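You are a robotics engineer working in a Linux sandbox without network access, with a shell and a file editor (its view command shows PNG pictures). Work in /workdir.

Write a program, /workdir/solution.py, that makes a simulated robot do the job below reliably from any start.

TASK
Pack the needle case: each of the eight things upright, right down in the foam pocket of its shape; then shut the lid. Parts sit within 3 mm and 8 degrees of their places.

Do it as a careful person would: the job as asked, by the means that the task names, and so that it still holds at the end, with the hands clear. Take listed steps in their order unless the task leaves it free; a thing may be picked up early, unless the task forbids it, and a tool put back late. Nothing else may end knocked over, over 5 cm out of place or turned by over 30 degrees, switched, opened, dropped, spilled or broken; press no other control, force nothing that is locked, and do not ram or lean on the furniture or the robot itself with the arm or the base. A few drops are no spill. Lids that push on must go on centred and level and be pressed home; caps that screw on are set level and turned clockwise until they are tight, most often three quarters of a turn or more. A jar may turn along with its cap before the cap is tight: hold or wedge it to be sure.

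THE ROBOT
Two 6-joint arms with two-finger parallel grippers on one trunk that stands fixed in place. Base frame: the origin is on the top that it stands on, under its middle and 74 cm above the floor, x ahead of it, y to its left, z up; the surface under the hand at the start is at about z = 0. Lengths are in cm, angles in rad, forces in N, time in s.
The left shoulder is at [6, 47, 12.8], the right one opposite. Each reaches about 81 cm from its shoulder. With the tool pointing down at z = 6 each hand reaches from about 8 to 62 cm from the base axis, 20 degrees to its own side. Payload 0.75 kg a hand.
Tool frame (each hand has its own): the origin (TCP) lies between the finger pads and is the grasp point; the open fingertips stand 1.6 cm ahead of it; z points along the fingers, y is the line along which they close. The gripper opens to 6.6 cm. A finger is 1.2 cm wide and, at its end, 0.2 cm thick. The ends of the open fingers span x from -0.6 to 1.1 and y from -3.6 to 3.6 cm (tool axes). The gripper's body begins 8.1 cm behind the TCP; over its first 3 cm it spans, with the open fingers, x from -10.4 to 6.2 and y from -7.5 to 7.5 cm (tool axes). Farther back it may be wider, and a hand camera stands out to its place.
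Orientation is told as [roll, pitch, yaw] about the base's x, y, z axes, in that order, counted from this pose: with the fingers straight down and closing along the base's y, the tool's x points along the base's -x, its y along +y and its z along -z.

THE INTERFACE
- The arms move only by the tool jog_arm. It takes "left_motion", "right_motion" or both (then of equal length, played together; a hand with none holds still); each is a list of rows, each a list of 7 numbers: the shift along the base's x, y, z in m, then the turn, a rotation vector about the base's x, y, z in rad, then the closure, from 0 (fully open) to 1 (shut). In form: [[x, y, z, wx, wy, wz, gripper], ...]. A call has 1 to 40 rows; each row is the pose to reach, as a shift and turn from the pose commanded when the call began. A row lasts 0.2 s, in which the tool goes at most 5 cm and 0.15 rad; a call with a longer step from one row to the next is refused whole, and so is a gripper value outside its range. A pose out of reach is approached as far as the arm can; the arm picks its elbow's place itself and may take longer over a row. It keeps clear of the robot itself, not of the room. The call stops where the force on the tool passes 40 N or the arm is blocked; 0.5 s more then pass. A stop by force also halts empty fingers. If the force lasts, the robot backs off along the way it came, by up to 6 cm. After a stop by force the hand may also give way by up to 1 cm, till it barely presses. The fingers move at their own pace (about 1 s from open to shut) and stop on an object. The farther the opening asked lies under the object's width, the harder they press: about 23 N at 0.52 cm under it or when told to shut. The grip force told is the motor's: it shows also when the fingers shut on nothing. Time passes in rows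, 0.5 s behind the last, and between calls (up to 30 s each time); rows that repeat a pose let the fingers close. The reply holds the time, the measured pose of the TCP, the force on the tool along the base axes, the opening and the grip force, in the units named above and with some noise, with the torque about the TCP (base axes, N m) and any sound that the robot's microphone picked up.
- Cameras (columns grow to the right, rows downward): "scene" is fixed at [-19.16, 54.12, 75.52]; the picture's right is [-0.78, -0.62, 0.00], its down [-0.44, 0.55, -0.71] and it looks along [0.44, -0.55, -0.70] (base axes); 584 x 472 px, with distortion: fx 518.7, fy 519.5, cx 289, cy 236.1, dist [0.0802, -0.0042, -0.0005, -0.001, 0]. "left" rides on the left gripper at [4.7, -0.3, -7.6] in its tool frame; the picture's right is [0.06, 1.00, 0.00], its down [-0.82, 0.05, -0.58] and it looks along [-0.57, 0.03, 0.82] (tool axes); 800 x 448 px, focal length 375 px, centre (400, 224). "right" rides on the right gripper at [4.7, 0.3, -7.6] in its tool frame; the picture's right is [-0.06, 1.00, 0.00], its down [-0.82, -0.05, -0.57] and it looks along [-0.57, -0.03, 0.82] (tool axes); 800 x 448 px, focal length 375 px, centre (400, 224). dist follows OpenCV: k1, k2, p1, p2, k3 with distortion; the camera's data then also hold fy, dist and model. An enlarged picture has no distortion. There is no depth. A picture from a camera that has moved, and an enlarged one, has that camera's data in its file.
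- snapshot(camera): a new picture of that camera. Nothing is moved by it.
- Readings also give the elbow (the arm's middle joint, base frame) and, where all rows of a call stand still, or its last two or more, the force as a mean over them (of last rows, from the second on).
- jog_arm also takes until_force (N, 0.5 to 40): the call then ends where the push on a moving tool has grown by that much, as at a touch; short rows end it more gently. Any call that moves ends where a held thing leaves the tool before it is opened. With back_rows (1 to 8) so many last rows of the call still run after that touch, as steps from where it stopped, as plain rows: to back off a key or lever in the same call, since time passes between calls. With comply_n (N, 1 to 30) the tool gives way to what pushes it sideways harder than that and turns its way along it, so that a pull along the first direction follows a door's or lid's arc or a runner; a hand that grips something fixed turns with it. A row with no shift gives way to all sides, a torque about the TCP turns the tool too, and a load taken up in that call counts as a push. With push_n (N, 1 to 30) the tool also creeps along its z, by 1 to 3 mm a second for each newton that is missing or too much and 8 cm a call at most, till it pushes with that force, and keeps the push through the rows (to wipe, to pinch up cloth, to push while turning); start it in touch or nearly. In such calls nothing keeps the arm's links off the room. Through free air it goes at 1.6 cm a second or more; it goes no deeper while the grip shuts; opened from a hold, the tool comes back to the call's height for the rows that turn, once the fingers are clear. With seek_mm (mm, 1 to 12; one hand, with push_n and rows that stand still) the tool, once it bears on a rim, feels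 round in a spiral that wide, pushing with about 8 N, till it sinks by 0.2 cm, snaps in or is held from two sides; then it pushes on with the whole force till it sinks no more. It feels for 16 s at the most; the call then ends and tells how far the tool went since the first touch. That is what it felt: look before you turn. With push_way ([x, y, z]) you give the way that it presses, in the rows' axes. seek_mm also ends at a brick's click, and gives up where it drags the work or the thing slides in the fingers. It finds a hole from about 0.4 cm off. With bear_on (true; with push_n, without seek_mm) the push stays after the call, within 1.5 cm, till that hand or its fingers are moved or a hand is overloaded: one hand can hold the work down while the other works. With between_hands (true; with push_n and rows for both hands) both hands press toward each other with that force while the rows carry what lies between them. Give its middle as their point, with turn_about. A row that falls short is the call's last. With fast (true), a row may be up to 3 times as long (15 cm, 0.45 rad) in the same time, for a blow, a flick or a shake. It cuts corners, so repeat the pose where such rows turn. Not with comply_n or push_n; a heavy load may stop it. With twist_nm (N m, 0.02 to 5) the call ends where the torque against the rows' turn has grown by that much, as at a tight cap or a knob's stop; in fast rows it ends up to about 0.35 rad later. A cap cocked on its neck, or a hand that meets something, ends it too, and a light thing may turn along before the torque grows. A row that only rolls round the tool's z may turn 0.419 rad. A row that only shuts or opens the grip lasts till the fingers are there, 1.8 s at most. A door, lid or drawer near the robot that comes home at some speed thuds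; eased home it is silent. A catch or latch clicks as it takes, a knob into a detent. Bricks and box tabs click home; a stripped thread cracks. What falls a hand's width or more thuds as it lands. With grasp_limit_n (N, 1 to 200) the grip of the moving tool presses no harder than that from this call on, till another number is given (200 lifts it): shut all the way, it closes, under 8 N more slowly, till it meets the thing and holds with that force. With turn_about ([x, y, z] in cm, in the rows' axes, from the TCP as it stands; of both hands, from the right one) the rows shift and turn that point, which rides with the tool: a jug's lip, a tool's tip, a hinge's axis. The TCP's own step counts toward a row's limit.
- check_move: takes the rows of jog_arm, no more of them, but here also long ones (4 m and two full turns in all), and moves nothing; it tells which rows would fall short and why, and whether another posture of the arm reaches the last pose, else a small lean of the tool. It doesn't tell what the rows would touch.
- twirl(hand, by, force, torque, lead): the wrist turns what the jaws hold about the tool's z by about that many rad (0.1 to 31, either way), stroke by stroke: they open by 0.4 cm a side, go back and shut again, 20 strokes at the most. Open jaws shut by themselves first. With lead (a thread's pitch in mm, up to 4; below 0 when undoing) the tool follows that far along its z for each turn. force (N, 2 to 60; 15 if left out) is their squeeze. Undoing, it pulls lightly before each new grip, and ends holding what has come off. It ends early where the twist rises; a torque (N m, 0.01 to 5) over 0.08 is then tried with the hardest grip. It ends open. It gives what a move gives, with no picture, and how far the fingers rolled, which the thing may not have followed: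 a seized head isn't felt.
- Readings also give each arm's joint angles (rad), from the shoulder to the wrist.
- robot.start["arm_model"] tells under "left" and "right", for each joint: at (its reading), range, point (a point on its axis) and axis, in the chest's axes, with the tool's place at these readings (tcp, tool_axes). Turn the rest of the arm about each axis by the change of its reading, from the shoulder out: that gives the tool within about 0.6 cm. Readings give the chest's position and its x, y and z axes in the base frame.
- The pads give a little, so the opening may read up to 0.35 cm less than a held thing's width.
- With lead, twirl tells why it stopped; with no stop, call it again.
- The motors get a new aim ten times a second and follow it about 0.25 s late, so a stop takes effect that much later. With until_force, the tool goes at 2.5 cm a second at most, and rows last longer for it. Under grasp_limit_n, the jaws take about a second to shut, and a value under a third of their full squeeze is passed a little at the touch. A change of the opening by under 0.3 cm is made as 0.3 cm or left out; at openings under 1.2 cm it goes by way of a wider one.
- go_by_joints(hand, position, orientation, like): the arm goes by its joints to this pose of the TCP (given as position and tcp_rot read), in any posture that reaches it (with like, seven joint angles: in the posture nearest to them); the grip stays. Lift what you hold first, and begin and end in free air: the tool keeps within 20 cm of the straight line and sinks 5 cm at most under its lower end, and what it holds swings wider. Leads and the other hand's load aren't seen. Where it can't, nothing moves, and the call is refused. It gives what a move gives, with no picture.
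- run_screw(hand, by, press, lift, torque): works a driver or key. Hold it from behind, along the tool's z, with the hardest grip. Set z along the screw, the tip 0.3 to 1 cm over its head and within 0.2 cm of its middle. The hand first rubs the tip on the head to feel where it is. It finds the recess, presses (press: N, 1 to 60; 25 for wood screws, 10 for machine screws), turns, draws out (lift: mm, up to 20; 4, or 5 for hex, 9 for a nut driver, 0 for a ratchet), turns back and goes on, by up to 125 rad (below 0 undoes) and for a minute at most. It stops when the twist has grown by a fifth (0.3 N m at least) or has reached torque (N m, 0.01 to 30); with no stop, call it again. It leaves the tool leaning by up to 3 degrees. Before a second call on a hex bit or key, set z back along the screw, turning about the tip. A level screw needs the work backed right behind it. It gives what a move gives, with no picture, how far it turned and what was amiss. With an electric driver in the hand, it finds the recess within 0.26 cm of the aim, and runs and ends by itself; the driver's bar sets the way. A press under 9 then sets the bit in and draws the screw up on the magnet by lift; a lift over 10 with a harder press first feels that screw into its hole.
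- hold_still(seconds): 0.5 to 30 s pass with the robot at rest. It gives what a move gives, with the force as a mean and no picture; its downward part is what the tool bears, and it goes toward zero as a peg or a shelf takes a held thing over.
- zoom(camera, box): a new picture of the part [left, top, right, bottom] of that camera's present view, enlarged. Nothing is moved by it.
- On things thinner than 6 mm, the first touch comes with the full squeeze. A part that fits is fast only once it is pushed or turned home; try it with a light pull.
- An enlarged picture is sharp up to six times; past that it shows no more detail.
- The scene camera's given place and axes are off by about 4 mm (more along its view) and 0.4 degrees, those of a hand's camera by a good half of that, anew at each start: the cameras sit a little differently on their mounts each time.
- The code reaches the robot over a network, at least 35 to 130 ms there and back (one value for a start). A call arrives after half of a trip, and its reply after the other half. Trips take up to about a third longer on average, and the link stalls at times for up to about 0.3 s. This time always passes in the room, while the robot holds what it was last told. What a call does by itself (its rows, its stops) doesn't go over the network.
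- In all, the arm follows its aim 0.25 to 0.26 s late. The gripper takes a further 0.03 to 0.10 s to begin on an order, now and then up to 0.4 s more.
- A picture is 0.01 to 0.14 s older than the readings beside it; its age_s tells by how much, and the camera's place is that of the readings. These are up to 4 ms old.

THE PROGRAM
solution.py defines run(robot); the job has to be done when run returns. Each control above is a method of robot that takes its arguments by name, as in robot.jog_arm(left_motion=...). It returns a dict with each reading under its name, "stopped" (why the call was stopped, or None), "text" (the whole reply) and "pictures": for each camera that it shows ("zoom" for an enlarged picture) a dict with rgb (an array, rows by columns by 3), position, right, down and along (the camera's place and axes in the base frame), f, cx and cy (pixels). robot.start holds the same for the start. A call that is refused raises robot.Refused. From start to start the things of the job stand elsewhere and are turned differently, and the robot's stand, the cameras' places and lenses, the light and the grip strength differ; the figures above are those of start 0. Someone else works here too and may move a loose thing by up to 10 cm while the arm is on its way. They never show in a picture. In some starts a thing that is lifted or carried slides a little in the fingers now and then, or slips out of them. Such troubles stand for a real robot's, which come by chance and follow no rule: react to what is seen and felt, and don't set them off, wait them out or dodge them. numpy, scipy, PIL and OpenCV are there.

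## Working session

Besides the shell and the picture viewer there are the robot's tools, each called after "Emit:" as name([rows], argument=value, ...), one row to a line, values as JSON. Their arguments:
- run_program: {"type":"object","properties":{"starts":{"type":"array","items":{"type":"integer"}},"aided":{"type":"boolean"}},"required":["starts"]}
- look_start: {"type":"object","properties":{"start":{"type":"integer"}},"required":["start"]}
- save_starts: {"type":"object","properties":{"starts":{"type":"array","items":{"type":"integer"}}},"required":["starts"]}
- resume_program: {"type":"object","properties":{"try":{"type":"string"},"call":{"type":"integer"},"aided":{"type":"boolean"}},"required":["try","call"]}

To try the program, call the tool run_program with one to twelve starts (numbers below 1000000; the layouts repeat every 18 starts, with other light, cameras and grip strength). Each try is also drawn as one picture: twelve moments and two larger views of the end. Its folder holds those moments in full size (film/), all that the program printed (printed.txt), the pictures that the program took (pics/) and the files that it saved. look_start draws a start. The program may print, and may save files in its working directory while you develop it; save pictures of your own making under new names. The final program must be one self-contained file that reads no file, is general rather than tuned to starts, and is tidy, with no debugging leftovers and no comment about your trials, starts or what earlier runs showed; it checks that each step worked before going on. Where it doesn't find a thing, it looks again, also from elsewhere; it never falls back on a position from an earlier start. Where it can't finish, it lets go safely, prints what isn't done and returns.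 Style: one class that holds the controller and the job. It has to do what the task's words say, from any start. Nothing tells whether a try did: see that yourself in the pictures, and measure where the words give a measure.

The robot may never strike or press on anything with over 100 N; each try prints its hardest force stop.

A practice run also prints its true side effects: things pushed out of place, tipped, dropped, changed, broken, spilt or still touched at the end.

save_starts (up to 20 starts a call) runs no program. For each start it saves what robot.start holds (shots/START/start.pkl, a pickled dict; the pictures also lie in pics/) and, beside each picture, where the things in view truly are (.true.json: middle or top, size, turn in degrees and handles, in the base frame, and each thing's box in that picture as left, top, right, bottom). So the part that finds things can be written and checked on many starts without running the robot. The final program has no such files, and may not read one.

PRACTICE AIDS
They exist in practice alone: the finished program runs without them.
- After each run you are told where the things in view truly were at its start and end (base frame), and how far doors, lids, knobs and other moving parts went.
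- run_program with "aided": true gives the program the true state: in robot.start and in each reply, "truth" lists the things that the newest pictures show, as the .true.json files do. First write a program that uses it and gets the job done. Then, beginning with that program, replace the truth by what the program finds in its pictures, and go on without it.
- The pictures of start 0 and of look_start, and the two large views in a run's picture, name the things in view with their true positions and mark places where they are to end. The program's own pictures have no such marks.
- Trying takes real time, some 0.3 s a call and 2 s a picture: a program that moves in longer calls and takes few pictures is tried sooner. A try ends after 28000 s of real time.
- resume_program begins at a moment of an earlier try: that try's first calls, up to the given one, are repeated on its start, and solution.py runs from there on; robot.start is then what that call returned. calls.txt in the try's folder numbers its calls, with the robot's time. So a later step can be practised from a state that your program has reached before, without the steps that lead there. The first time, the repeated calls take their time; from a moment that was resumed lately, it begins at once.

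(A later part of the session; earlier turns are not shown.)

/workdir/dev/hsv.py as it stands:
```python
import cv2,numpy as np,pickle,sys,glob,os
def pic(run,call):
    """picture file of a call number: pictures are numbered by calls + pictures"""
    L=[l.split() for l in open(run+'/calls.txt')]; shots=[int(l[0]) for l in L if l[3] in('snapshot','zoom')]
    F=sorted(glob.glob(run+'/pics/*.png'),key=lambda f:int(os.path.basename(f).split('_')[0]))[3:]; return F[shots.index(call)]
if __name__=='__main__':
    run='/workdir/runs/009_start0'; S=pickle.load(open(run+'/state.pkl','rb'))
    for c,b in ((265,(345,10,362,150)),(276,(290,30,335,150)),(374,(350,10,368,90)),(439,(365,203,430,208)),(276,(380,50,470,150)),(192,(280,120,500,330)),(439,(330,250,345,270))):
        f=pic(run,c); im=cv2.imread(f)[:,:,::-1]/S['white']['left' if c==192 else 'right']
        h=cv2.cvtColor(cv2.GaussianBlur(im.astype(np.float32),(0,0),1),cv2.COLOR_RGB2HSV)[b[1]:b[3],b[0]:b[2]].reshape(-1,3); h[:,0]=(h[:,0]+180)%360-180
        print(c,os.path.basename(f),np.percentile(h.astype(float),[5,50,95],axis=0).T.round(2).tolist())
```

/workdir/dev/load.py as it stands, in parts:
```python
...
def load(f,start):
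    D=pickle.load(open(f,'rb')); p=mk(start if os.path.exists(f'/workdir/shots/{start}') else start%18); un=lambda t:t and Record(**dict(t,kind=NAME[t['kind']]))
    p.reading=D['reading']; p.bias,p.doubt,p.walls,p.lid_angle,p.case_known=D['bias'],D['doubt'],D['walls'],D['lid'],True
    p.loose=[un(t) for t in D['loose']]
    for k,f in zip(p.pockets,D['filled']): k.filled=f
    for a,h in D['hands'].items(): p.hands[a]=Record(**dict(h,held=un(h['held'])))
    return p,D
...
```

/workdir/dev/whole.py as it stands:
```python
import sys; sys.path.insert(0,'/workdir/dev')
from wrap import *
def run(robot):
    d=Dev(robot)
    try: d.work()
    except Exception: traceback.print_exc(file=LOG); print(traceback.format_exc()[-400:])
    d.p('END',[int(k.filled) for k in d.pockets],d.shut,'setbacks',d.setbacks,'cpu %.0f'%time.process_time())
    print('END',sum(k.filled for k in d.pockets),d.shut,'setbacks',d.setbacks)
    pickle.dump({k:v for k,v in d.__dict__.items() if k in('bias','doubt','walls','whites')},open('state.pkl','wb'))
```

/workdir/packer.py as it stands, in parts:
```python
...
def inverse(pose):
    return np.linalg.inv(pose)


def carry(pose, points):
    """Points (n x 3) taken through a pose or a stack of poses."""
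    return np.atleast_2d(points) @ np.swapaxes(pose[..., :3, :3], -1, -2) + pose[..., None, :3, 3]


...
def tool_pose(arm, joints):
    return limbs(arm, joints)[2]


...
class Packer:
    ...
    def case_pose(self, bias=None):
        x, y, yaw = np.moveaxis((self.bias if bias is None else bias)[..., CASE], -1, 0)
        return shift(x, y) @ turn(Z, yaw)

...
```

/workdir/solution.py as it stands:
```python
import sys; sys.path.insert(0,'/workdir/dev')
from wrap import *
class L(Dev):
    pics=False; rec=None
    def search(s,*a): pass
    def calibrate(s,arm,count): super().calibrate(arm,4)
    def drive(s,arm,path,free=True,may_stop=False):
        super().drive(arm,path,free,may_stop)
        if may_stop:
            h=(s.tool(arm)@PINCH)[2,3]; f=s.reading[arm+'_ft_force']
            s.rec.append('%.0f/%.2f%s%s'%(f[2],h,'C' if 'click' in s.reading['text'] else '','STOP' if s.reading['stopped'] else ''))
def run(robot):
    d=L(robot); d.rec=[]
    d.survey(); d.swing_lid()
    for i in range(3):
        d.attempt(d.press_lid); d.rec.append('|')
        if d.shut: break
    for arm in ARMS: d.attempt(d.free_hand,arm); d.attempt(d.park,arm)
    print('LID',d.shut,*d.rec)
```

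Emit:
run_program(starts=[1100,1051,5,1001,1002,1003,1004,1005,1006,1007,1008,1010])

```text
start 1100: the program ran to its end; ended at 175 s after 50 calls; force stops 0; side effects: none; picture: runs/030_start1100/film.png
truly, at the start (base frame, cm): needle case middle [32.9, -1.3, 2.3], turned 132.0 degrees; record weight middle [19.8, -25.1, 2.0], turned 69.0 degrees; record centre middle [30.7, 38.4, 1.3], turned 28.0 degrees; record centre middle [2.1, -21.3, 1.3], turned 156.0 degrees; stylus cleaner bottle middle [29.7, 19.3, 2.8], turned 121.0 degrees; record brush middle [44.2, -35.2, 1.7], turned -60.0 degrees; stylus box middle [51.0, 19.1, 1.7], turned -87.0 degrees; stylus box middle [34.4, -32.4, 1.7], turned -166.0 degrees; music drive middle [12.9, 18.2, 2.2], turned 36.0 degrees; needle case lid middle [21.7, -11.5, 11.6], turned to 110.0 degrees (shut 0.0, open 110.0)
truly, at the end (base frame, cm): needle case middle [32.9, -1.3, 2.3], turned 132.0 degrees; record weight middle [19.8, -25.1, 2.0], turned 69.0 degrees; record centre middle [30.7, 38.4, 1.3], turned 28.0 degrees; record centre middle [2.1, -21.3, 1.3], turned 156.0 degrees; stylus cleaner bottle middle [29.7, 19.3, 2.8], turned 121.0 degrees; record brush middle [44.2, -35.2, 1.7], turned -60.0 degrees; stylus box middle [51.0, 19.1, 1.7], turned -87.0 degrees; stylus box middle [34.4, -32.4, 1.7], turned -166.0 degrees; music drive middle [12.9, 18.2, 2.2], turned 36.0 degrees; needle case lid middle [32.0, -2.2, 7.3], turned to -0.0 degrees (shut 0.0, open 110.0)
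truly, parts that move: needle case lid turns from 0 (shut) to 110 (open) degrees: 110 at the start, -0 to 110 on the way, -0 at the end
LID True 13/8.94 18/8.89 18/8.42C |

start 1051: the program ran to its end; ended at 168 s after 54 calls; force stops 0; side effects: none; picture: runs/030_start1051/film.png
truly, at the start (base frame, cm): needle case middle [37.2, 3.3, 2.3], turned -164.0 degrees; record weight middle [13.8, 4.2, 2.0], turned -172.0 degrees; record centre middle [5.1, 10.7, 1.3], turned 16.0 degrees; record centre middle [46.8, -15.3, 1.3], turned -148.0 degrees; stylus cleaner bottle middle [33.3, 33.2, 2.8], turned 19.0 degrees; record brush middle [7.0, -24.7, 1.7], turned -128.0 degrees; stylus box middle [21.9, 22.5, 1.7], turned -34.0 degrees; stylus box middle [13.1, -3.6, 1.7], turned 109.0 degrees; music drive middle [10.7, 34.0, 2.2], turned -72.0 degrees; needle case lid middle [41.3, -11.3, 11.6], turned to 110.0 degrees (shut 0.0, open 110.0)
truly, at the end (base frame, cm): needle case middle [37.2, 3.3, 2.3], turned -164.0 degrees; record weight middle [13.8, 4.2, 2.0], turned -172.0 degrees; record centre middle [5.1, 10.7, 1.3], turned 16.0 degrees; record centre middle [46.8, -15.3, 1.3], turned -148.0 degrees; stylus cleaner bottle middle [33.3, 33.2, 2.8], turned 19.0 degrees; record brush middle [7.0, -24.7, 1.7], turned -128.0 degrees; stylus box middle [21.9, 22.5, 1.7], turned -34.0 degrees; stylus box middle [13.1, -3.6, 1.7], turned 109.0 degrees; music drive middle [10.7, 34.0, 2.2], turned -72.0 degrees; needle case lid middle [37.5, 2.1, 7.3], turned to -0.0 degrees (shut 0.0, open 110.0)
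truly, parts that move: needle case lid turns from 0 (shut) to 110 (open) degrees: 110 at the start, -0 to 110 on the way, -0 at the end
LID True 14/8.75 20/8.68 20/8.20C |

start 5: the program ran to its end; ended at 137 s after 46 calls; force stops 0; side effects: none; picture: runs/030_start5/film.png
truly, at the start (base frame, cm): needle case middle [43.3, -4.7, 2.3], turned 61.0 degrees; record weight middle [22.6, -20.7, 2.0], turned -135.0 degrees; record centre middle [16.5, 34.0, 1.3], turned -8.0 degrees; record centre middle [38.3, -30.6, 1.3], turned 48.0 degrees; stylus cleaner bottle middle [31.4, 25.4, 2.8], turned -19.0 degrees; record brush middle [26.3, -32.9, 1.7], turned 175.0 degrees; stylus box middle [41.4, 37.0, 1.7], turned 89.0 degrees; stylus box middle [49.9, -31.5, 1.7], turned -56.0 degrees; music drive middle [23.9, 42.9, 2.2], turned 77.0 degrees
truly, at the end (base frame, cm): needle case middle [43.3, -4.7, 2.3], turned 61.0 degrees; record weight middle [22.6, -20.7, 2.0], turned -135.0 degrees; record centre middle [16.5, 34.0, 1.3], turned -8.0 degrees; record centre middle [38.3, -30.6, 1.3], turned 48.0 degrees; stylus cleaner bottle middle [31.4, 25.4, 2.8], turned -19.0 degrees; record brush middle [26.3, -32.9, 1.7], turned 175.0 degrees; stylus box middle [41.4, 37.0, 1.7], turned 89.0 degrees; stylus box middle [49.9, -31.5, 1.7], turned -56.0 degrees; music drive middle [23.9, 42.9, 2.2], turned 77.0 degrees; needle case lid middle [42.2, -4.1, 7.3], turned to -0.0 degrees (shut 0.0, open 110.0)
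truly, parts that move: needle case lid turns from 0 (shut) to 110 (open) degrees: 110 at the start, -0 to 110 on the way, -0 at the end
LID True 15/8.82 18/8.80 19/8.38C |

start 1001: the program ran to its end; ended at 128 s after 40 calls; force stops 0; side effects: none; picture: runs/030_start1001/film.png
truly, at the start (base frame, cm): needle case middle [34.3, -8.9, 2.3], turned -97.0 degrees; record weight middle [17.7, -27.5, 2.0], turned 95.0 degrees; record centre middle [37.5, 23.6, 1.3], turned -123.0 degrees; record centre middle [19.4, -36.3, 1.3], turned -5.0 degrees; stylus cleaner bottle middle [13.3, 21.8, 2.8], turned 16.0 degrees; record brush middle [27.3, -36.7, 1.7], turned -61.0 degrees; stylus box middle [52.8, 1.5, 1.7], turned -135.0 degrees; stylus box middle [40.3, -40.4, 1.7], turned -151.0 degrees; music drive middle [13.2, -5.1, 2.2], turned 78.0 degrees; needle case lid middle [49.4, -10.8, 11.6], turned to 110.0 degrees (shut 0.0, open 110.0)
truly, at the end (base frame, cm): needle case middle [34.3, -8.9, 2.3], turned -97.0 degrees; record weight middle [17.7, -27.5, 2.0], turned 95.0 degrees; record centre middle [37.5, 23.6, 1.3], turned -123.0 degrees; record centre middle [19.4, -36.3, 1.3], turned -5.0 degrees; record brush middle [27.3, -36.7, 1.7], turned -61.0 degrees; stylus box middle [40.3, -40.4, 1.7], turned -151.0 degrees; music drive middle [13.2, -5.1, 2.2], turned 78.0 degrees; needle case lid middle [35.6, -9.1, 7.3], turned to -0.0 degrees (shut 0.0, open 110.0)
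truly, parts that move: needle case lid turns from 0 (shut) to 110 (open) degrees: 110 at the start, -0 to 110 on the way, -0 at the end
LID True 14/8.25C |

start 1002: the program ran to its end; ended at 185 s after 57 calls; force stops 0; side effects: none; picture: runs/030_start1002/film.png
truly, at the start (base frame, cm): needle case middle [24.3, 0.2, 2.3], turned 1.0 degrees; record weight middle [20.6, -29.6, 2.0], turned -54.0 degrees; record centre middle [44.3, 3.9, 1.3], turned 145.0 degrees; record centre middle [34.0, -26.6, 1.3], turned -153.0 degrees; stylus cleaner bottle middle [52.5, 10.3, 2.8], turned -71.0 degrees; record brush middle [15.4, -16.3, 1.7], turned 166.0 degrees; stylus box middle [17.7, 23.2, 1.7], turned -151.0 degrees; stylus box middle [34.9, -32.9, 1.7], turned 108.0 degrees; music drive middle [28.0, 26.5, 2.2], turned 172.0 degrees; needle case lid middle [24.0, 15.4, 11.6], turned to 110.0 degrees (shut 0.0, open 110.0)
truly, at the end (base frame, cm): needle case middle [23.9, 6.6, 2.3], turned -2.0 degrees; record weight middle [20.6, -29.6, 2.0], turned -54.0 degrees; record centre middle [44.3, 3.9, 1.3], turned 145.0 degrees; record centre middle [34.0, -26.6, 1.3], turned -153.0 degrees; stylus cleaner bottle middle [52.5, 10.3, 2.8], turned -71.0 degrees; record brush middle [15.4, -16.3, 1.7], turned 166.0 degrees; stylus box middle [17.7, 23.2, 1.7], turned -151.0 degrees; stylus box middle [34.9, -32.9, 1.7], turned 108.0 degrees; music drive middle [28.0, 26.5, 2.2], turned 172.0 degrees; needle case lid middle [23.9, 8.0, 7.7], turned to 2.5 degrees (shut 0.0, open 110.0)
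truly, parts that move: needle case lid turns from 0 (shut) to 110 (open) degrees: 110 at the start, 2.5 to 110 on the way, 2.5 at the end
LID False 4/7.92 3/7.28 | 4/7.71 2/7.09 | 2/7.70 4/7.17 |

start 1003: the program ran to its end; ended at 167 s after 49 calls; force stops 0; side effects: none; picture: runs/030_start1003/film.png
truly, at the start (base frame, cm): needle case middle [26.2, -3.0, 2.3], turned -166.0 degrees; record weight middle [16.1, -23.1, 2.0], turned -68.0 degrees; record centre middle [28.5, 17.2, 1.3], turned -33.0 degrees; record centre middle [19.2, -46.0, 1.3], turned -173.0 degrees; stylus cleaner bottle middle [44.5, 29.9, 2.8], turned -99.0 degrees; stylus box middle [26.5, 29.3, 1.7], turned 125.0 degrees; stylus box middle [45.7, -9.1, 1.7], turned -73.0 degrees; music drive middle [15.8, 14.1, 2.2], turned -141.0 degrees; needle case lid middle [29.9, -17.7, 11.6], turned to 110.0 degrees (shut 0.0, open 110.0)
truly, at the end (base frame, cm): needle case middle [26.2, -3.0, 2.3], turned -166.0 degrees; record weight middle [16.1, -23.1, 2.0], turned -68.0 degrees; record centre middle [28.5, 17.2, 1.3], turned -33.0 degrees; record centre middle [19.2, -46.0, 1.3], turned -173.0 degrees; stylus cleaner bottle middle [44.5, 29.9, 2.8], turned -99.0 degrees; record brush middle [31.2, -28.8, 1.7], turned 107.0 degrees; stylus box middle [26.5, 29.3, 1.7], turned 125.0 degrees; stylus box middle [45.7, -9.1, 1.7], turned -73.0 degrees; music drive middle [15.8, 14.1, 2.2], turned -141.0 degrees; needle case lid middle [26.5, -4.2, 7.3], turned to -0.0 degrees (shut 0.0, open 110.0)
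truly, parts that move: needle case lid turns from 0 (shut) to 110 (open) degrees: 110 at the start, -0 to 110 on the way, -0 at the end
LID True 15/8.42C |

start 1004: the program ran to its end; ended at 155 s after 48 calls; force stops 0; side effects: none; picture: runs/030_start1004/film.png
truly, at the start (base frame, cm): needle case middle [49.9, -2.8, 2.3], turned 5.0 degrees; record weight middle [62.9, -27.4, 2.0], turned -80.0 degrees; record centre middle [49.0, 29.1, 1.3], turned 38.0 degrees; record centre middle [28.6, -31.6, 1.3], turned 20.0 degrees; stylus cleaner bottle middle [31.9, 21.0, 2.8], turned -40.0 degrees; record brush middle [35.2, -28.0, 1.7], turned -77.0 degrees; stylus box middle [46.3, 16.1, 1.7], turned -173.0 degrees; stylus box middle [28.4, -11.9, 1.7], turned -10.0 degrees; music drive middle [23.6, 25.4, 2.2], turned -175.0 degrees; needle case lid middle [48.5, 12.3, 11.6], turned to 110.0 degrees (shut 0.0, open 110.0)
truly, at the end (base frame, cm): needle case middle [49.9, -2.8, 2.3], turned 5.0 degrees; record weight middle [62.9, -27.4, 2.0], turned -80.0 degrees; record centre middle [49.0, 29.1, 1.3], turned 38.0 degrees; record centre middle [28.6, -31.6, 1.3], turned 20.0 degrees; stylus cleaner bottle middle [31.9, 21.0, 2.8], turned -40.0 degrees; record brush middle [35.2, -28.0, 1.7], turned -77.0 degrees; stylus box middle [46.3, 16.1, 1.7], turned -173.0 degrees; stylus box middle [28.4, -11.9, 1.7], turned -10.0 degrees; music drive middle [23.6, 25.4, 2.2], turned -175.0 degrees
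truly, parts that move: needle case lid turns from 0 (shut) to 110 (open) degrees: 110 at the start, -0 to 110 on the way, -0 at the end
LID True 11/8.48C |

start 1005: the program ran to its end; ended at 182 s after 50 calls; force stops 0; side effects: none; picture: runs/030_start1005/film.png
truly, at the start (base frame, cm): needle case middle [36.9, -6.8, 2.3], turned 16.0 degrees; record weight middle [40.2, -37.6, 2.0], turned 64.0 degrees; record centre middle [36.3, 23.8, 1.3], turned -7.0 degrees; record centre middle [7.6, -28.6, 1.3], turned 36.0 degrees; stylus cleaner bottle middle [46.2, 32.1, 2.8], turned -146.0 degrees; record brush middle [45.9, -25.6, 1.7], turned 65.0 degrees; stylus box middle [27.8, 15.5, 1.7], turned 168.0 degrees; stylus box middle [22.1, -34.2, 1.7], turned -130.0 degrees; music drive middle [14.8, 16.2, 2.2], turned 107.0 degrees; needle case lid middle [32.8, 7.8, 11.6], turned to 110.0 degrees (shut 0.0, open 110.0)
truly, at the end (base frame, cm): needle case middle [36.9, -6.8, 2.3], turned 16.0 degrees; record weight middle [40.2, -37.6, 2.0], turned 64.0 degrees; record centre middle [36.3, 23.8, 1.3], turned -7.0 degrees; record centre middle [7.6, -28.6, 1.3], turned 36.0 degrees; stylus cleaner bottle middle [46.2, 32.1, 2.8], turned -146.0 degrees; record brush middle [45.9, -25.6, 1.7], turned 65.0 degrees; stylus box middle [27.8, 15.5, 1.7], turned 168.0 degrees; stylus box middle [22.1, -34.2, 1.7], turned -130.0 degrees; music drive middle [14.8, 16.2, 2.2], turned 107.0 degrees; needle case lid middle [36.6, -5.6, 7.3], turned to -0.0 degrees (shut 0.0, open 110.0)
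truly, parts that move: needle case lid turns from 0 (shut) to 110 (open) degrees: 110 at the start, -0 to 110 on the way, -0 at the end
LID True 14/8.33C |

start 1006: the program ran to its end; ended at 143 s after 46 calls; force stops 0; side effects: none; picture: runs/030_start1006/film.png
truly, at the start (base frame, cm): needle case middle [39.1, 5.0, 2.3], turned -167.0 degrees; record weight middle [50.6, -20.3, 2.0], turned 140.0 degrees; record centre middle [36.4, 23.8, 1.3], turned -70.0 degrees; record centre middle [13.5, -22.3, 1.3], turned -77.0 degrees; stylus cleaner bottle middle [21.4, 24.1, 2.8], turned 48.0 degrees; record brush middle [19.7, -11.1, 1.7], turned -108.0 degrees; stylus box middle [20.8, 33.7, 1.7], turned 143.0 degrees; stylus box middle [27.7, -17.8, 1.7], turned -123.0 degrees; music drive middle [21.1, 16.0, 2.2], turned 0.0 degrees; needle case lid middle [42.4, -9.8, 11.6], turned to 110.0 degrees (shut 0.0, open 110.0)
truly, at the end (base frame, cm): needle case middle [39.1, 5.0, 2.3], turned -167.0 degrees; record weight middle [50.6, -20.3, 2.0], turned 140.0 degrees; record centre middle [36.4, 23.8, 1.3], turned -70.0 degrees; record centre middle [13.5, -22.3, 1.3], turned -77.0 degrees; stylus cleaner bottle middle [21.4, 24.1, 2.8], turned 48.0 degrees; record brush middle [19.7, -11.1, 1.7], turned -108.0 degrees; stylus box middle [20.8, 33.7, 1.7], turned 143.0 degrees; stylus box middle [27.7, -17.8, 1.7], turned -123.0 degrees; music drive middle [21.1, 16.0, 2.2], turned 0.0 degrees; needle case lid middle [39.3, 3.8, 7.3], turned to -0.0 degrees (shut 0.0, open 110.0)
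truly, parts that move: needle case lid turns from 0 (shut) to 110 (open) degrees: 110 at the start, -0 to 110 on the way, -0 at the end
LID True 14/8.82 20/8.76 21/8.30C |

start 1007: the program ran to its end; ended at 155 s after 44 calls; force stops 0; side effects: none; picture: runs/030_start1007/film.png
truly, at the start (base frame, cm): needle case middle [47.1, -2.3, 2.3], turned -25.0 degrees; record weight middle [22.6, -29.4, 2.0], turned 121.0 degrees; record centre middle [37.3, 35.3, 1.3], turned -146.0 degrees; record centre middle [25.7, -47.3, 1.3], turned 50.0 degrees; stylus cleaner bottle middle [19.6, 4.3, 2.8], turned 27.0 degrees; record brush middle [49.8, -40.2, 1.7], turned 63.0 degrees; stylus box middle [30.8, 20.3, 1.7], turned 130.0 degrees; stylus box middle [36.2, -28.8, 1.7], turned 163.0 degrees; music drive middle [18.5, -10.1, 2.2], turned 69.0 degrees; needle case lid middle [53.5, 11.5, 11.6], turned to 110.0 degrees (shut 0.0, open 110.0)
truly, at the end (base frame, cm): needle case middle [47.1, -2.3, 2.3], turned -25.0 degrees; record weight middle [22.6, -29.4, 2.0], turned 121.0 degrees; record centre middle [37.3, 35.3, 1.3], turned -146.0 degrees; record centre middle [25.7, -47.3, 1.3], turned 50.0 degrees; stylus cleaner bottle middle [19.6, 4.3, 2.8], turned 27.0 degrees; record brush middle [49.8, -40.2, 1.7], turned 63.0 degrees; stylus box middle [30.8, 20.3, 1.7], turned 130.0 degrees; stylus box middle [36.2, -28.8, 1.7], turned 163.0 degrees; music drive middle [18.5, -10.1, 2.2], turned 69.0 degrees
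truly, parts that move: needle case lid turns from 0 (shut) to 110 (open) degrees: 110 at the start, -0 to 110 on the way, -0 at the end
LID True 4/8.35C |

start 1008: the program ran to its end; ended at 154 s after 47 calls; force stops 0; side effects: none; picture: runs/030_start1008/film.png
truly, at the start (base frame, cm): needle case middle [28.6, 2.3, 2.3], turned 8.0 degrees; record weight middle [27.2, -27.0, 2.0], turned -143.0 degrees; record centre middle [13.9, 31.0, 1.3], turned 77.0 degrees; record centre middle [52.8, -32.4, 1.3], turned 29.0 degrees; stylus cleaner bottle middle [10.1, 17.2, 2.8], turned -143.0 degrees; record brush middle [12.3, -16.1, 1.7], turned -110.0 degrees; stylus box middle [20.6, 26.5, 1.7], turned 18.0 degrees; stylus box middle [27.5, -46.2, 1.7], turned -157.0 degrees; music drive middle [9.6, 3.6, 2.2], turned 170.0 degrees; needle case lid middle [26.5, 17.3, 11.6], turned to 110.0 degrees (shut 0.0, open 110.0)
truly, at the end (base frame, cm): needle case middle [28.6, 2.3, 2.3], turned 8.0 degrees; record weight middle [27.2, -27.0, 2.0], turned -143.0 degrees; record centre middle [13.9, 31.0, 1.3], turned 77.0 degrees; record centre middle [52.8, -32.4, 1.3], turned 29.0 degrees; stylus cleaner bottle middle [10.1, 17.2, 2.8], turned -143.0 degrees; record brush middle [12.3, -16.1, 1.7], turned -110.0 degrees; stylus box middle [20.6, 26.5, 1.7], turned 18.0 degrees; stylus box middle [27.5, -46.2, 1.7], turned -157.0 degrees; music drive middle [9.6, 3.6, 2.2], turned 170.0 degrees; needle case lid middle [28.4, 3.5, 7.3], turned to -0.0 degrees (shut 0.0, open 110.0)
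truly, parts that move: needle case lid turns from 0 (shut) to 110 (open) degrees: 110 at the start, -0 to 110 on the way, -0 at the end
LID True 12/8.44C |

start 1010: the program ran to its end; ended at 175 s after 49 calls; force stops 0; side effects: none; picture: runs/030_start1010/film.png
truly, at the start (base frame, cm): needle case middle [32.9, -1.3, 2.3], turned 132.0 degrees; record centre middle [30.7, 38.4, 1.3], turned 28.0 degrees; record centre middle [2.1, -21.3, 1.3], turned 156.0 degrees; stylus cleaner bottle middle [29.7, 19.3, 2.8], turned 121.0 degrees; record brush middle [44.2, -35.2, 1.7], turned -60.0 degrees; stylus box middle [51.0, 19.1, 1.7], turned -87.0 degrees; stylus box middle [34.4, -32.4, 1.7], turned -166.0 degrees; music drive middle [12.9, 18.2, 2.2], turned 36.0 degrees; needle case lid middle [21.6, -11.5, 11.6], turned to 110.0 degrees (shut 0.0, open 110.0)
truly, at the end (base frame, cm): needle case middle [32.9, -1.3, 2.3], turned 132.0 degrees; record weight middle [19.8, -25.1, 2.0], turned 69.0 degrees; record centre middle [30.7, 38.4, 1.3], turned 28.0 degrees; record centre middle [2.1, -21.3, 1.3], turned 156.0 degrees; stylus cleaner bottle middle [29.7, 19.3, 2.8], turned 121.0 degrees; record brush middle [44.2, -35.2, 1.7], turned -60.0 degrees; stylus box middle [51.0, 19.1, 1.7], turned -87.0 degrees; stylus box middle [34.4, -32.4, 1.7], turned -166.0 degrees; music drive middle [12.9, 18.2, 2.2], turned 36.0 degrees; needle case lid middle [32.0, -2.2, 7.3], turned to -0.0 degrees (shut 0.0, open 110.0)
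truly, parts that move: needle case lid turns from 0 (shut) to 110 (open) degrees: 110 at the start, -0 to 110 on the way, -0 at the end
LID True 14/8.34C |
```

```bash
cd /workdir && cat runs/030_start1002/log.txt | cut -c1-200; cat dev/load.py; cat runs/030_start1002/calls.txt | tr '\n' ';' | cut -c1-1500
```

```text
[5] case scene True 510 540 cam [ 0.   -0.    0.12  0.12  0.17 -0.  ] case [-0.41  0.33  1.23]
[8] case left True 401 432 cam [ 0.62 -0.17 -0.13  0.77 -2.66  2.45] case [0.12 0.69 0.06]
[10] case left True 530 530 cam [-0.43 -0.16 -0.1   0.44  0.55 -0.6 ] case [-0.37  0.26  0.2 ]
[30] obs scene drive(27.6,26.7 0.95/1.0) weight(20.6,-29.4 0.92/1.0) centre(44.1,4.3 0.88/0.9) box(34.9,-32.6 0.86/1.0) bottle(52.1,10.6 0.87/0.8) brush(15.3,-16.1 0.88/1.0) centre(33.9,-26.3 0.88/1.0
[30] === LID
Setback: the catch of the lid does not take.
Setback: the catch of the lid does not take.
Setback: the catch of the lid does not take.
from t1 import *
NAME={k.name:k for k in KINDS}
def load(f,start):
    D=pickle.load(open(f,'rb')); p=mk(start if os.path.exists(f'/workdir/shots/{start}') else start%18); un=lambda t:t and Record(**dict(t,kind=NAME[t['kind']]))
    p.reading=D['reading']; p.bias,p.doubt,p.walls,p.lid_angle,p.case_known=D['bias'],D['doubt'],D['walls'],D['lid'],True
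    p.loose=[un(t) for t in D['loose']]
    for k,f in zip(p.pockets,D['filled']): k.filled=f
    for a,h in D['hands'].items(): p.hands[a]=Record(**dict(h,held=un(h['held'])))
    return p,D
import glob,os
from hsv import pic
def replay(run,call):
    """the packer as it stood before a picture, and that picture as a view"""
    start=int(run.split('start')[1]); run='/workdir/runs/'+run
    f=max((f for f in glob.glob(run+'/way*.pkl') if int(f.split('way')[1][:-4])<call),key=lambda f:int(f.split('way')[1][:-4]))
    p,D=load(f,start); S=pickle.load(open(run+'/state.pkl','rb')); p.whites=S.get('whites') or {k:[w] for k,w in S['white'].items()}
    F=pic(run,call); J=json.load(open(F[:-4]+'.json')); P=dict(J,rgb=cv2.imread(F)[:,:,::-1].copy()); arm=D['arm']
    P={k:(np.array(v) if type(v)==list else v) for k,v in P.items()}
    q=solve_joints(arm,p.camera_of(P)@inverse(p.hands[arm].mount)); p.read_joints=lambda a,o=p.read_joints:q if a==arm else o(a)
    return p,D,p.view_of(arm,P)
1 1.3 s jog_arm;2 3.7 s jog_arm;3 6.5 s jog_arm;4 13.2 s jog_arm;5 13.3 s snapshot;6 18.1 s jog_arm;7 22.6 s jog_arm;8 22.7 s snapshot;9 27.1 s jog_arm;10 27.1 s snapshot;11 35.6 s jog_arm;12 40.0 s jog_arm;13 40.0 s snapshot;14 42.0 s jog_arm;15 44.8 s jog_arm;16 44.8 s snapshot;17 54.0 s jog_arm;18 61.0 s jog_arm;19 61.1 s snapshot;20 67.4 s jog_arm;21 72.6 s jog_arm;22 72.6 s snapshot;23 82.2 s jog_arm;24 85.1 s jog_arm;25 85.2 s snapshot;26 91.3 s jog_arm;27 98.1 s jog_arm;28 98.1 s snapshot;29 105.9 s jog_arm;30 105.9 s snapshot;31 111.8 s jog_arm;32 117.9 s jog_arm;33 120.4 s jog_arm;34 126.0 s jog_arm;35 127.1 s jog_arm;36 129.1 s jog_arm;37 132.8 s jog_arm;38 138.5 s jog_arm;39 146.9 s jog_arm;40 147.8 s jog_arm;41 149.2 s jog_arm;42 150.6 s jog_arm;43 153.7 s jog_arm;44 158.3 s jog_arm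;45 159.5 s jog_arm;46 160.8 s jog_arm;47 162.2 s jog_arm;48 165.4 s jog_arm;49 167.0 s jog_arm;50 168.1 s jog_arm;51 169.5 s jog_arm;52 170.8 s jog_arm;53 174.0 s jog_arm;54 175.3 s jog_arm;55 176.7 s jog_arm;56 180.8 s jog_arm;57 184.9 s jog_arm;
```

View /workdir/runs/030_start1002/film.png

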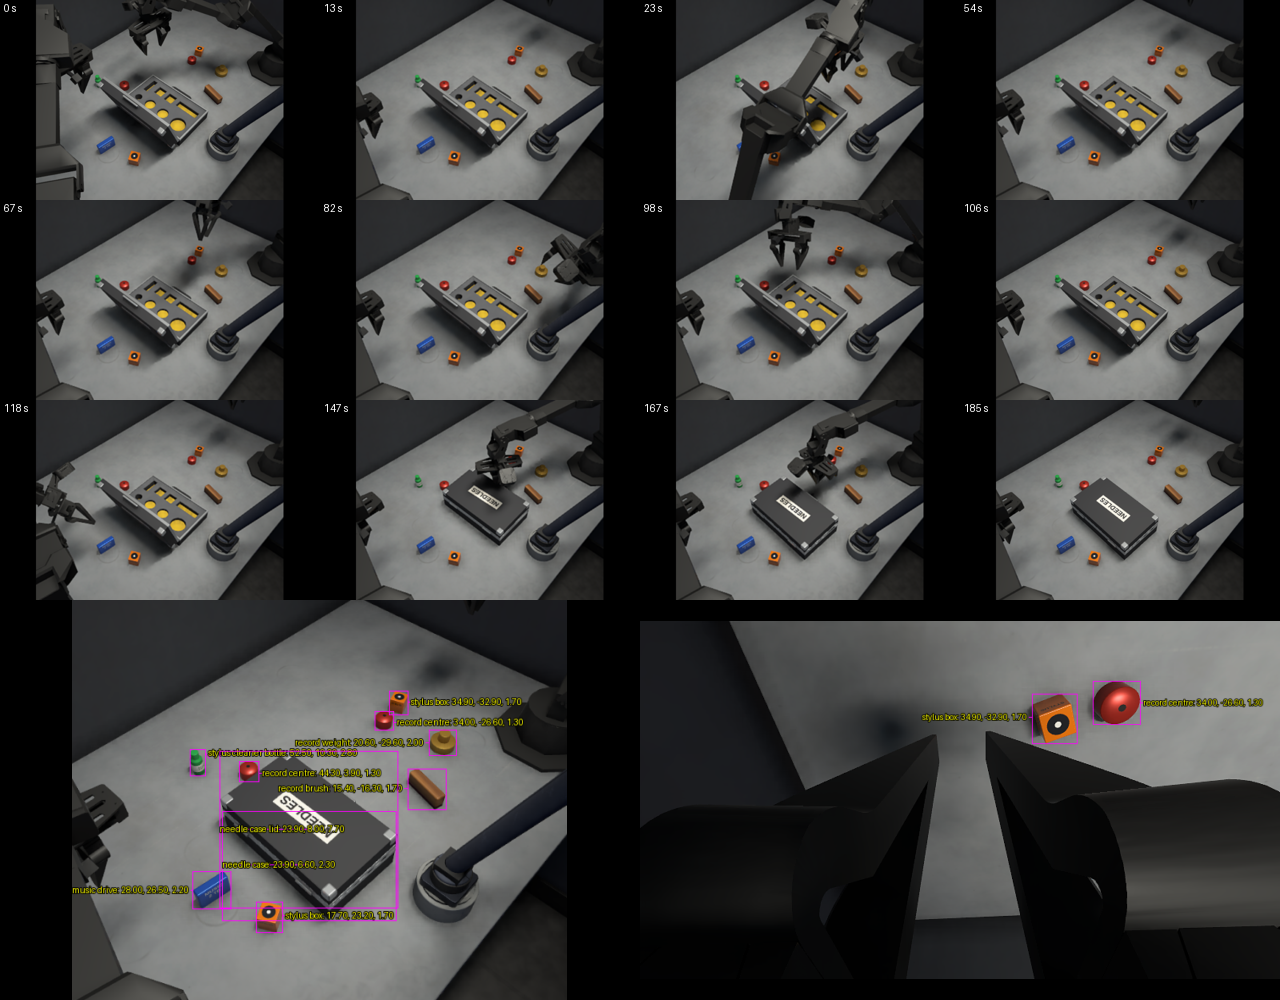

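```bash
cd /workdir && for d in runs/02[3-9]_start*; do grep -q "=== LID" $d/log.txt 2>/dev/null && echo $(basename $d) $(grep -A12 "=== LID" $d/log.txt | grep -E "LID -?[0-9]|click" | sed 's/LID//; s/TEXT.*/C/' | tr -d '\n'); done | awk '{$1=$1};1' | cut -c1-110 | tail -60
```

```text
029_start1009 [349] 2.5[356] -0.0[356] C
029_start1048 [431] 2.5[439] -0.0[439] C
029_start1100 [461] 2.6[469] 1.9[471] 1.6[472] -0.0[472] C
029_start1101 [495] 2.5[502] -0.0[502] C
029_start1102 [555] 2.6[563] -0.0[563] C
029_start1171 [414] 2.5[421] -0.0[421] C
```

```bash
cd /workdir && ls runs | tr '\n' ' ' | cut -c1-1500; echo; cd dev && python3 - <<'E'
from load import *
p,D=load('/workdir/runs/029_start1100/way465.pkl',1100)
arm=D['arm']; q=D['way'][-1]; T=tool_pose(arm,q); print(arm,q, 'pinch in case',carry(inverse(p.case_pose()),(T@PINCH)[:3,3]),'z axis',T[:3,2], p.case_pose()[:3,3])
p,D=load('/workdir/runs/029_start1100/way463.pkl',1100)
arm=D['arm']; q=D['way'][-1]; T=tool_pose(arm,q); print(arm,q, 'pinch in case',carry(inverse(p.case_pose()),(T@PINCH)[:3,3]),'z axis',T[:3,2], p.case_pose()[:3,3])
import glob
for f in sorted(glob.glob('/workdir/runs/030_start1100/way*.pkl'),key=lambda f:int(f.split('way')[1][:-4]))[-4:]:
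    p,D=load(f,1100)
    arm=D['arm']; q=D['way'][-1]; T=tool_pose(arm,q); print(f[-10:],arm,q, 'pinch in case',carry(inverse(p.case_pose()),(T@PINCH)[:3,3]),'z axis',T[:3,2], p.case_pose()[:3,3])
E
```

```text
002_start1 003_start1 004_start12 004_start14 004_start16 004_start3 004_start4 004_start6 005_start1 005_start11 006_start0 007_start0 008_start0 008_start22 009_start0 010_start0 011_start0 012_start0 012_start2 013_start0 013_start1 013_start2 013_start3 014_start40 015_start10 015_start11 015_start5 015_start6 015_start7 015_start8 015_start9 016_start9 017_start12 017_start13 017_start14 017_start15 017_start16 017_start17 017_start9 018_start12 018_start13 018_start3 018_start6 022_start1009 022_start1032 022_start1048 022_start1051 029_start1009 029_start1048 029_start1100 029_start1101 029_start1102 029_start1171 030_start1001 030_start1002 030_start1003 030_start1004 030_start1005 030_start1006 030_start1007 030_start1008 030_start1010 030_start1051 030_start1100 030_start5 

left [-0.99  0.72  0.83  0.06  1.6  -2.06] pinch in case [[ 0.15 -6.44 10.6 ]] z axis [ 0.04  0.03 -1.  ] [31.86 -2.34  0.  ]
right [ 0.22 -0.44  1.96 -0.    1.62  0.22] pinch in case [[-26.78  29.56  22.5 ]] z axis [ 0. -0. -1.] [31.86 -2.34  0.  ]
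/way32.pkl right [ 1.82  0.01  2.26 -1.14  1.36 -0.72] pinch in case [[-1.02 19.43 14.34]] z axis [ 0.89  0.12 -0.45] [31.85 -2.33  0.  ]
/way38.pkl right [ 0.22 -0.44  1.96 -0.    1.62  0.22] pinch in case [[-26.75  29.59  22.5 ]] z axis [ 0. -0. -1.] [31.85 -2.33  0.  ]
/way40.pkl left [-0.96  0.68  0.9  -0.03  1.54 -2.35] pinch in case [[ 0.15 -6.44 10.6 ]] z axis [-0.01 -0.04 -1.  ] [31.85 -2.33  0.  ]
/way48.pkl left [-0.22 -0.44  1.96  0.    1.62 -0.22] pinch in case [[ 35.86 -26.41  22.5 ]] z axis [ 0.  0. -1.] [31.85 -2.33  0.  ]
```

```bash
cd /workdir && for d in runs/01[5-8]_start* runs/022* runs/029*; do echo $(basename $d) $(grep -E "click|LID -?[0-9]" $d/log.txt | sed 's/TEXT.*/C/;s/ LID//' | tr '\n' ' ') : $(tail -14 $d/calls.txt | awk '{if(p)printf "%.1f ",$2-p; p=$2}'); done | cut -c1-170
```

```text
015_start10 [418] 2.5 [423] -0.0 [423] C : 7.7 4.5 3.5 5.6 2.9 3.7 3.3 1.2 1.5 3.3 1.6 8.9 1.5
015_start11 [438] 2.6 [442] -0.0 [442] C : 4.7 4.6 2.0 5.6 2.9 5.4 1.2 1.4 3.2 1.5 7.2 2.8 2.8
015_start5 [388] 2.6 [395] 1.9 [397] 1.6 [398] -0.0 [398] C : 2.8 3.3 3.1 1.2 1.0 1.0 1.3 1.4 1.4 1.3 3.2 1.4 7.8
015_start6 [323] 2.4 [330] -0.0 [330] C : 3.0 5.6 2.8 2.0 4.9 4.5 7.2 1.0 1.4 3.3 1.4 7.3 1.4
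015_start7 [379] 2.5 [386] -0.0 [386] C : 5.6 2.8 2.0 5.2 4.8 6.9 1.2 1.4 3.3 1.4 3.7 3.8 1.6
015_start8 [339] 2.6 [343] 1.9 [345] -0.0 [345] C : 2.2 6.0 8.1 5.6 2.9 3.2 1.0 1.4 1.3 1.4 3.1 1.4 7.8
015_start9 [401] 2.6 [402] 2.1 [405] -0.0 [405] C : 0.1 0.1 1.3 1.6 0.8 1.2 0.9 0.8 0.1 0.1 2.9 2.0 1.0
016_start9 : 0.0 0.1 0.1 0.1 0.0 0.1 0.1 0.1 0.0 0.1 0.1 0.0 0.1
017_start12 [365] 2.5 [371] -0.0 [371] C : 3.9 2.2 5.6 2.8 2.0 8.0 7.7 1.0 1.4 3.2 1.4 1.6 7.5
017_start13 : 1.1 1.0 2.2 5.7 5.6 2.9 1.9 2.8 0.2 0.2 1.3 7.2 3.8
017_start14 [446] 2.5 [455] -0.0 [455] C : 0.2 1.6 2.0 0.3 8.5 7.3 1.1 1.0 1.6 3.2 1.4 1.5 7.3
017_start15 [400] 2.6 [403] 2.3 [413] 2.6 [417] 1.8 [418] -0.0 [418] C : 0.3 1.5 1.4 0.2 3.4 6.6 9.1 0.9 1.4 1.4 3.2 1.4 8.9
017_start16 [383] 2.5 [391] -0.0 [391] C : 5.6 2.8 2.0 6.0 3.3 2.8 6.7 1.2 1.4 3.2 1.4 6.6 1.4
017_start17 [330] 2.5 [338] -0.0 [338] C : 2.9 2.0 7.7 9.1 2.0 1.1 1.0 1.4 3.3 1.4 1.9 9.3 2.0
017_start9 [324] 2.6 [331] 1.7 [332] -0.0 [332] C : 5.5 2.8 2.0 8.5 7.0 1.0 1.0 1.4 1.4 3.1 1.6 1.4 6.8
018_start12 : 3.0 0.1 9.4 3.0 0.1 6.4 2.8 0.1 2.4 0.1 6.9 0.1 3.9
018_start13 [535] 2.6 [544] 1.7 [545] -0.0 [545] C : 3.7 4.9 9.1 1.6 1.3 1.0 1.5 1.4 3.2 1.5 9.1 1.6 1.5
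018_start3 [586] 2.5 [590] 1.6 [591] -0.0 [591] C : 3.6 2.5 1.2 5.6 2.4 2.6 1.1 1.4 1.3 3.2 1.5 9.1 2.3
018_start6 [634] 2.4 [642] -0.0 [642] C : 2.8 2.0 4.0 5.2 5.3 2.6 1.2 1.4 3.2 1.4 4.3 3.8 1.4
022_start1009 [377] 2.4 [382] -0.0 [382] C : 6.6 4.9 8.8 1.7 5.6 2.8 3.0 1.1 1.0 1.4 3.1 1.4 7.9
022_start1032 [353] 2.6 [361] 1.6 [362] -0.0 [362] C : 2.8 2.1 4.7 4.6 4.5 3.6 1.2 1.4 1.4 3.2 1.6 7.6 1.4
022_start1048 [981] 2.5 [989] -0.0 [989] C : 2.8 2.0 6.2 3.2 2.9 5.4 1.2 1.4 3.2 1.9 4.5 3.8 1.4
022_start1051 [363] 2.6 [373] 1.9 [374] 1.7 [375] -0.0 [375] C : 3.0 3.8 3.4 1.2 0.9 1.4 1.3 1.4 3.2 1.5 2.5 4.8 1.3
029_start1009 [349] 2.5 [356] -0.0 [356] C : 5.5 2.8 2.0 6.8 5.5 2.8 1.1 1.4 3.2 1.7 1.4 4.9 3.4
029_start1048 [431] 2.5 [439] -0.0 [439] C : 2.8 2.0 6.7 3.0 9.1 2.1 1.2 1.4 3.2 1.8 9.1 1.8 1.6
029_start1100 [461] 2.6 [469] 1.9 [471] 1.6 [472] -0.0 [472] C : 2.9 8.5 4.8 1.1 1.4 1.3 1.4 1.3 1.4 3.1 2.2 9.0 2.4
029_start1101 [495] 2.5 [502] -0.0 [502] C : 1.6 5.6 2.7 1.4 6.1 3.2 7.3 1.0 1.3 3.3 1.4 7.0 1.4
029_start1102 [555] 2.6 [563] -0.0 [563] C : 2.8 1.9 3.6 5.7 4.3 4.2 1.1 1.4 3.3 2.2 5.5 3.0 1.5
029_start1171 [414] 2.5 [421] -0.0 [421] C : 5.6 2.8 2.0 6.8 4.5 4.0 1.2 1.4 3.2 1.4 1.4 3.6 4.8
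```

```bash
cd /workdir && tail -12 runs/030_start1100/calls.txt | tr '\n' ';'; cat > dev/push.py <<'E'
import numpy as np
def run(robot):
    out=[]
    for i in range(22):
        r=robot.jog_arm(left_motion=[[0,0,-0.0015,0,0,0,1],[0,0,-0.003,0,0,0,1],[0,0,-0.003,0,0,0,1]])
        lid=[t['now'] for t in r.get('truth') or [] if 'now' in t]
        out.append('%.1f/%.2f/%s'%(r['left_ft_force'][2],r['left_position'][2],lid))
        if r['stopped'] or 'click' in r['text']: out.append(str(r['stopped'])[:50]+str('click' in r['text'])); break
    print(*out)
    robot.jog_arm(left_motion=[[0,0,0.01*i,0,0,0,1] for i in range(1,12)])
E
cp dev/push.py solution.py
```

```text
39 144.8 s jog_arm;40 146.7 s jog_arm;41 154.4 s jog_arm;42 155.5 s jog_arm;43 156.5 s jog_arm;44 158.0 s jog_arm;45 159.3 s jog_arm;46 160.7 s jog_arm;47 163.8 s jog_arm;48 166.0 s jog_arm;49 173.6 s jog_arm;50 175.0 s jog_arm;
```

Emit:
resume_program(try="runs/029_start1100", call=466, aided=true)

```text
start 1100: the program ran to its end; ended at 1054 s after 23 calls; force stops 0; side effects: none; picture: runs/031_start1100/film.png
truly, at the start (base frame, cm): needle case middle [32.9, -1.3, 2.3], turned 132.0 degrees; record weight middle [19.8, -25.1, 2.0], turned 69.0 degrees; record centre middle [30.7, 38.4, 1.3], turned 28.0 degrees; record centre middle [2.1, -21.3, 1.3], turned 156.0 degrees; stylus cleaner bottle middle [29.7, 19.3, 2.8], turned 121.0 degrees; record brush middle [44.2, -35.2, 1.7], turned -60.0 degrees; stylus box middle [51.0, 19.1, 1.7], turned -87.0 degrees; stylus box middle [34.4, -32.4, 1.7], turned -166.0 degrees; music drive middle [12.9, 18.2, 2.2], turned 36.0 degrees; needle case lid middle [21.7, -11.5, 11.6], turned to 110.0 degrees (shut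 0.0, open 110.0)
truly, at the end (base frame, cm): needle case middle [32.9, -1.3, 2.3], turned 132.0 degrees; record centre middle [30.7, -6.1, 4.5], turned 44.0 degrees; stylus cleaner bottle middle [22.5, 2.5, 4.0], turned 104.0 degrees; needle case lid middle [31.9, -2.3, 7.7], turned to 2.6 degrees (shut 0.0, open 110.0)
truly, parts that move: needle case lid turns from 0 (shut) to 110 (open) degrees: 110 at the start, 2.6 to 110 on the way, 2.6 at the end
2.4/24.58/[2.6] 3.4/24.37/[2.6] 4.6/24.11/[2.6] 3.8/23.74/[2.6] 4.0/23.44/[2.6] 5.0/23.22/[2.6] 3.7/22.88/[2.6] 3.1/22.51/[2.6] 3.4/22.24/[2.6] 4.1/21.94/[2.6] 4.2/21.60/[2.6] 3.8/21.29/[2.6] 3.9/21.04/[2.6] 3.5/20.72/[2.6] 3.6/20.43/[2.6] 4.0/20.27/[2.6] 4.0/19.98/[2.6] 3.7/19.76/[2.6] 3.8/19.33/[2.6] 3.4/19.10/[2.6] 3.8/18.77/[2.6] 4.1/18.48/[2.6]
```

Emit:
resume_program(try="runs/029_start1100", call=468, aided=true)

```text
start 1100: the program ran to its end; ended at 1050 s after 15 calls; force stops 0; side effects: none; picture: runs/032_start1100/film.png
truly, at the start (base frame, cm): needle case middle [32.9, -1.3, 2.3], turned 132.0 degrees; record weight middle [19.8, -25.1, 2.0], turned 69.0 degrees; record centre middle [30.7, 38.4, 1.3], turned 28.0 degrees; record centre middle [2.1, -21.3, 1.3], turned 156.0 degrees; stylus cleaner bottle middle [29.7, 19.3, 2.8], turned 121.0 degrees; record brush middle [44.2, -35.2, 1.7], turned -60.0 degrees; stylus box middle [51.0, 19.1, 1.7], turned -87.0 degrees; stylus box middle [34.4, -32.4, 1.7], turned -166.0 degrees; music drive middle [12.9, 18.2, 2.2], turned 36.0 degrees; needle case lid middle [21.7, -11.5, 11.6], turned to 110.0 degrees (shut 0.0, open 110.0)
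truly, at the end (base frame, cm): needle case middle [32.9, -1.3, 2.3], turned 132.0 degrees; needle case lid middle [32.0, -2.2, 7.3], turned to -0.0 degrees (shut 0.0, open 110.0)
truly, parts that move: needle case lid turns from 0 (shut) to 110 (open) degrees: 110 at the start, -0 to 110 on the way, -0 at the end
1.7/10.61/[2.6] 1.8/10.49/[2.5] 5.1/10.46/[2.4] 6.7/10.44/[2.3] 7.6/10.42/[2.3] 8.8/10.40/[2.2] 11.2/10.37/[2.1] 12.7/10.36/[2.0] 13.7/10.33/[1.9] 16.1/10.32/[1.9] 15.6/10.27/[1.8] 17.8/10.27/[1.8] 20.5/10.22/[1.6] 20.2/9.84/[-0.0] NoneTrue
```

```bash
cd /workdir && cat > dev/push.py <<'E'
import numpy as np
def run(robot):
    out=[]
    for i in range(12):
        r=robot.jog_arm(left_motion=[[0,0,0,0,0,0,1],[0,0,-0.003,0,0,0,1],[0,0,-0.006,0,0,0,1],[0,0,-0.006,0,0,0,1]])
        lid=[t['now'] for t in r.get('truth') or [] if 'now' in t]
        print(r['left_ft_force'],r['left_position'],lid,str(r['stopped'])[:90],'click' in r['text'])
        if r['stopped']: break
    robot.jog_arm(left_motion=[[0,0,0.01*i,0,0,0,1] for i in range(1,12)])
E
cp dev/push.py solution.py
```

```text
(no output)
```

Emit:
resume_program(try="runs/029_start1100", call=468, aided=true)

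```text
start 1100: the program ran to its end; ended at 1049 s after 12 calls; force stops 1, the hardest at 45 N; side effects: none; picture: runs/033_start1100/film.png
truly, at the start (base frame, cm): needle case middle [32.9, -1.3, 2.3], turned 132.0 degrees; record weight middle [19.8, -25.1, 2.0], turned 69.0 degrees; record centre middle [30.7, 38.4, 1.3], turned 28.0 degrees; record centre middle [2.1, -21.3, 1.3], turned 156.0 degrees; stylus cleaner bottle middle [29.7, 19.3, 2.8], turned 121.0 degrees; record brush middle [44.2, -35.2, 1.7], turned -60.0 degrees; stylus box middle [51.0, 19.1, 1.7], turned -87.0 degrees; stylus box middle [34.4, -32.4, 1.7], turned -166.0 degrees; music drive middle [12.9, 18.2, 2.2], turned 36.0 degrees; needle case lid middle [21.7, -11.5, 11.6], turned to 110.0 degrees (shut 0.0, open 110.0)
truly, at the end (base frame, cm): needle case middle [32.9, -1.3, 2.3], turned 132.0 degrees; needle case lid middle [32.0, -2.2, 7.3], turned to -0.0 degrees (shut 0.0, open 110.0)
truly, parts that move: needle case lid turns from 0 (shut) to 110 (open) degrees: 110 at the start, -0 to 110 on the way, -0 at the end
[10.4, -15.6, 2.9] [36.71, 2.66, 10.48] [2.5] None False
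[8.4, -12.9, 5.0] [36.71, 2.68, 10.44] [2.3] None False
[7.6, -10.3, 10.1] [36.7, 2.71, 10.38] [2.2] None False
[5.5, -6.9, 11.7] [36.7, 2.73, 10.34] [2.0] None False
[2.3, -3.4, 16.2] [36.7, 2.74, 10.31] [1.8] None False
[-0.4, -0.1, 18.2] [36.7, 2.76, 10.27] [1.7] None False
[-0.3, 1.0, 19.8] [36.73, 2.75, 9.83] [-0.0] None True
[-1.2, 1.9, 25.0] [36.73, 2.75, 9.83] [-0.0] None False
[-2.6, 2.9, 29.9] [36.73, 2.76, 9.82] [-0.0] None False
[-2.7, 5.0, 36.1] [36.73, 2.77, 9.81] [-0.0] None False
[-2.0, 1.6, 0.1] [36.87, 2.79, 9.86] [-0.0] stopped in row 4 (left hand): the force on the tool passed its limit at 45 N (the readings False
```

```bash
cd /workdir && cp dev/whole.py solution.py
```

```text
(no output)
```

Emit:
run_program(starts=[1002], aided=true)

```text
start 1002: the program ran to its end; ended at 779 s after 357 calls; force stops 0; side effects: none; picture: runs/034_start1002/film.png
truly, at the start (base frame, cm): needle case middle [24.3, 0.2, 2.3], turned 1.0 degrees; record weight middle [20.6, -29.6, 2.0], turned -54.0 degrees; record centre middle [44.3, 3.9, 1.3], turned 145.0 degrees; record centre middle [34.0, -26.6, 1.3], turned -153.0 degrees; stylus cleaner bottle middle [52.5, 10.3, 2.8], turned -71.0 degrees; record brush middle [15.4, -16.3, 1.7], turned 166.0 degrees; stylus box middle [17.7, 23.2, 1.7], turned -151.0 degrees; stylus box middle [34.9, -32.9, 1.7], turned 108.0 degrees; music drive middle [28.0, 26.5, 2.2], turned 172.0 degrees; needle case lid middle [24.0, 15.4, 11.6], turned to 110.0 degrees (shut 0.0, open 110.0)
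truly, at the end (base frame, cm): needle case middle [24.3, 0.2, 2.3], turned 1.0 degrees; record weight middle [15.2, 5.0, 4.8], turned -97.0 degrees; record centre middle [22.2, 5.0, 4.5], turned -165.0 degrees; record centre middle [28.5, 5.2, 4.5], turned -175.0 degrees; stylus cleaner bottle middle [34.0, 5.6, 4.0], turned -23.0 degrees; record brush middle [16.9, -2.2, 4.3], turned -180.0 degrees; stylus box middle [24.8, -1.9, 4.3], turned 1.0 degrees; stylus box middle [29.8, -1.7, 4.3], turned -179.0 degrees; music drive middle [34.7, -1.4, 4.0], turned -179.0 degrees; needle case lid middle [24.3, 1.5, 7.3], turned to -0.0 degrees (shut 0.0, open 110.0)
truly, parts that move: needle case lid turns from 0 (shut) to 110 (open) degrees: 110 at the start, -0 to 110 on the way, -0 at the end
END 8 True setbacks 1
```

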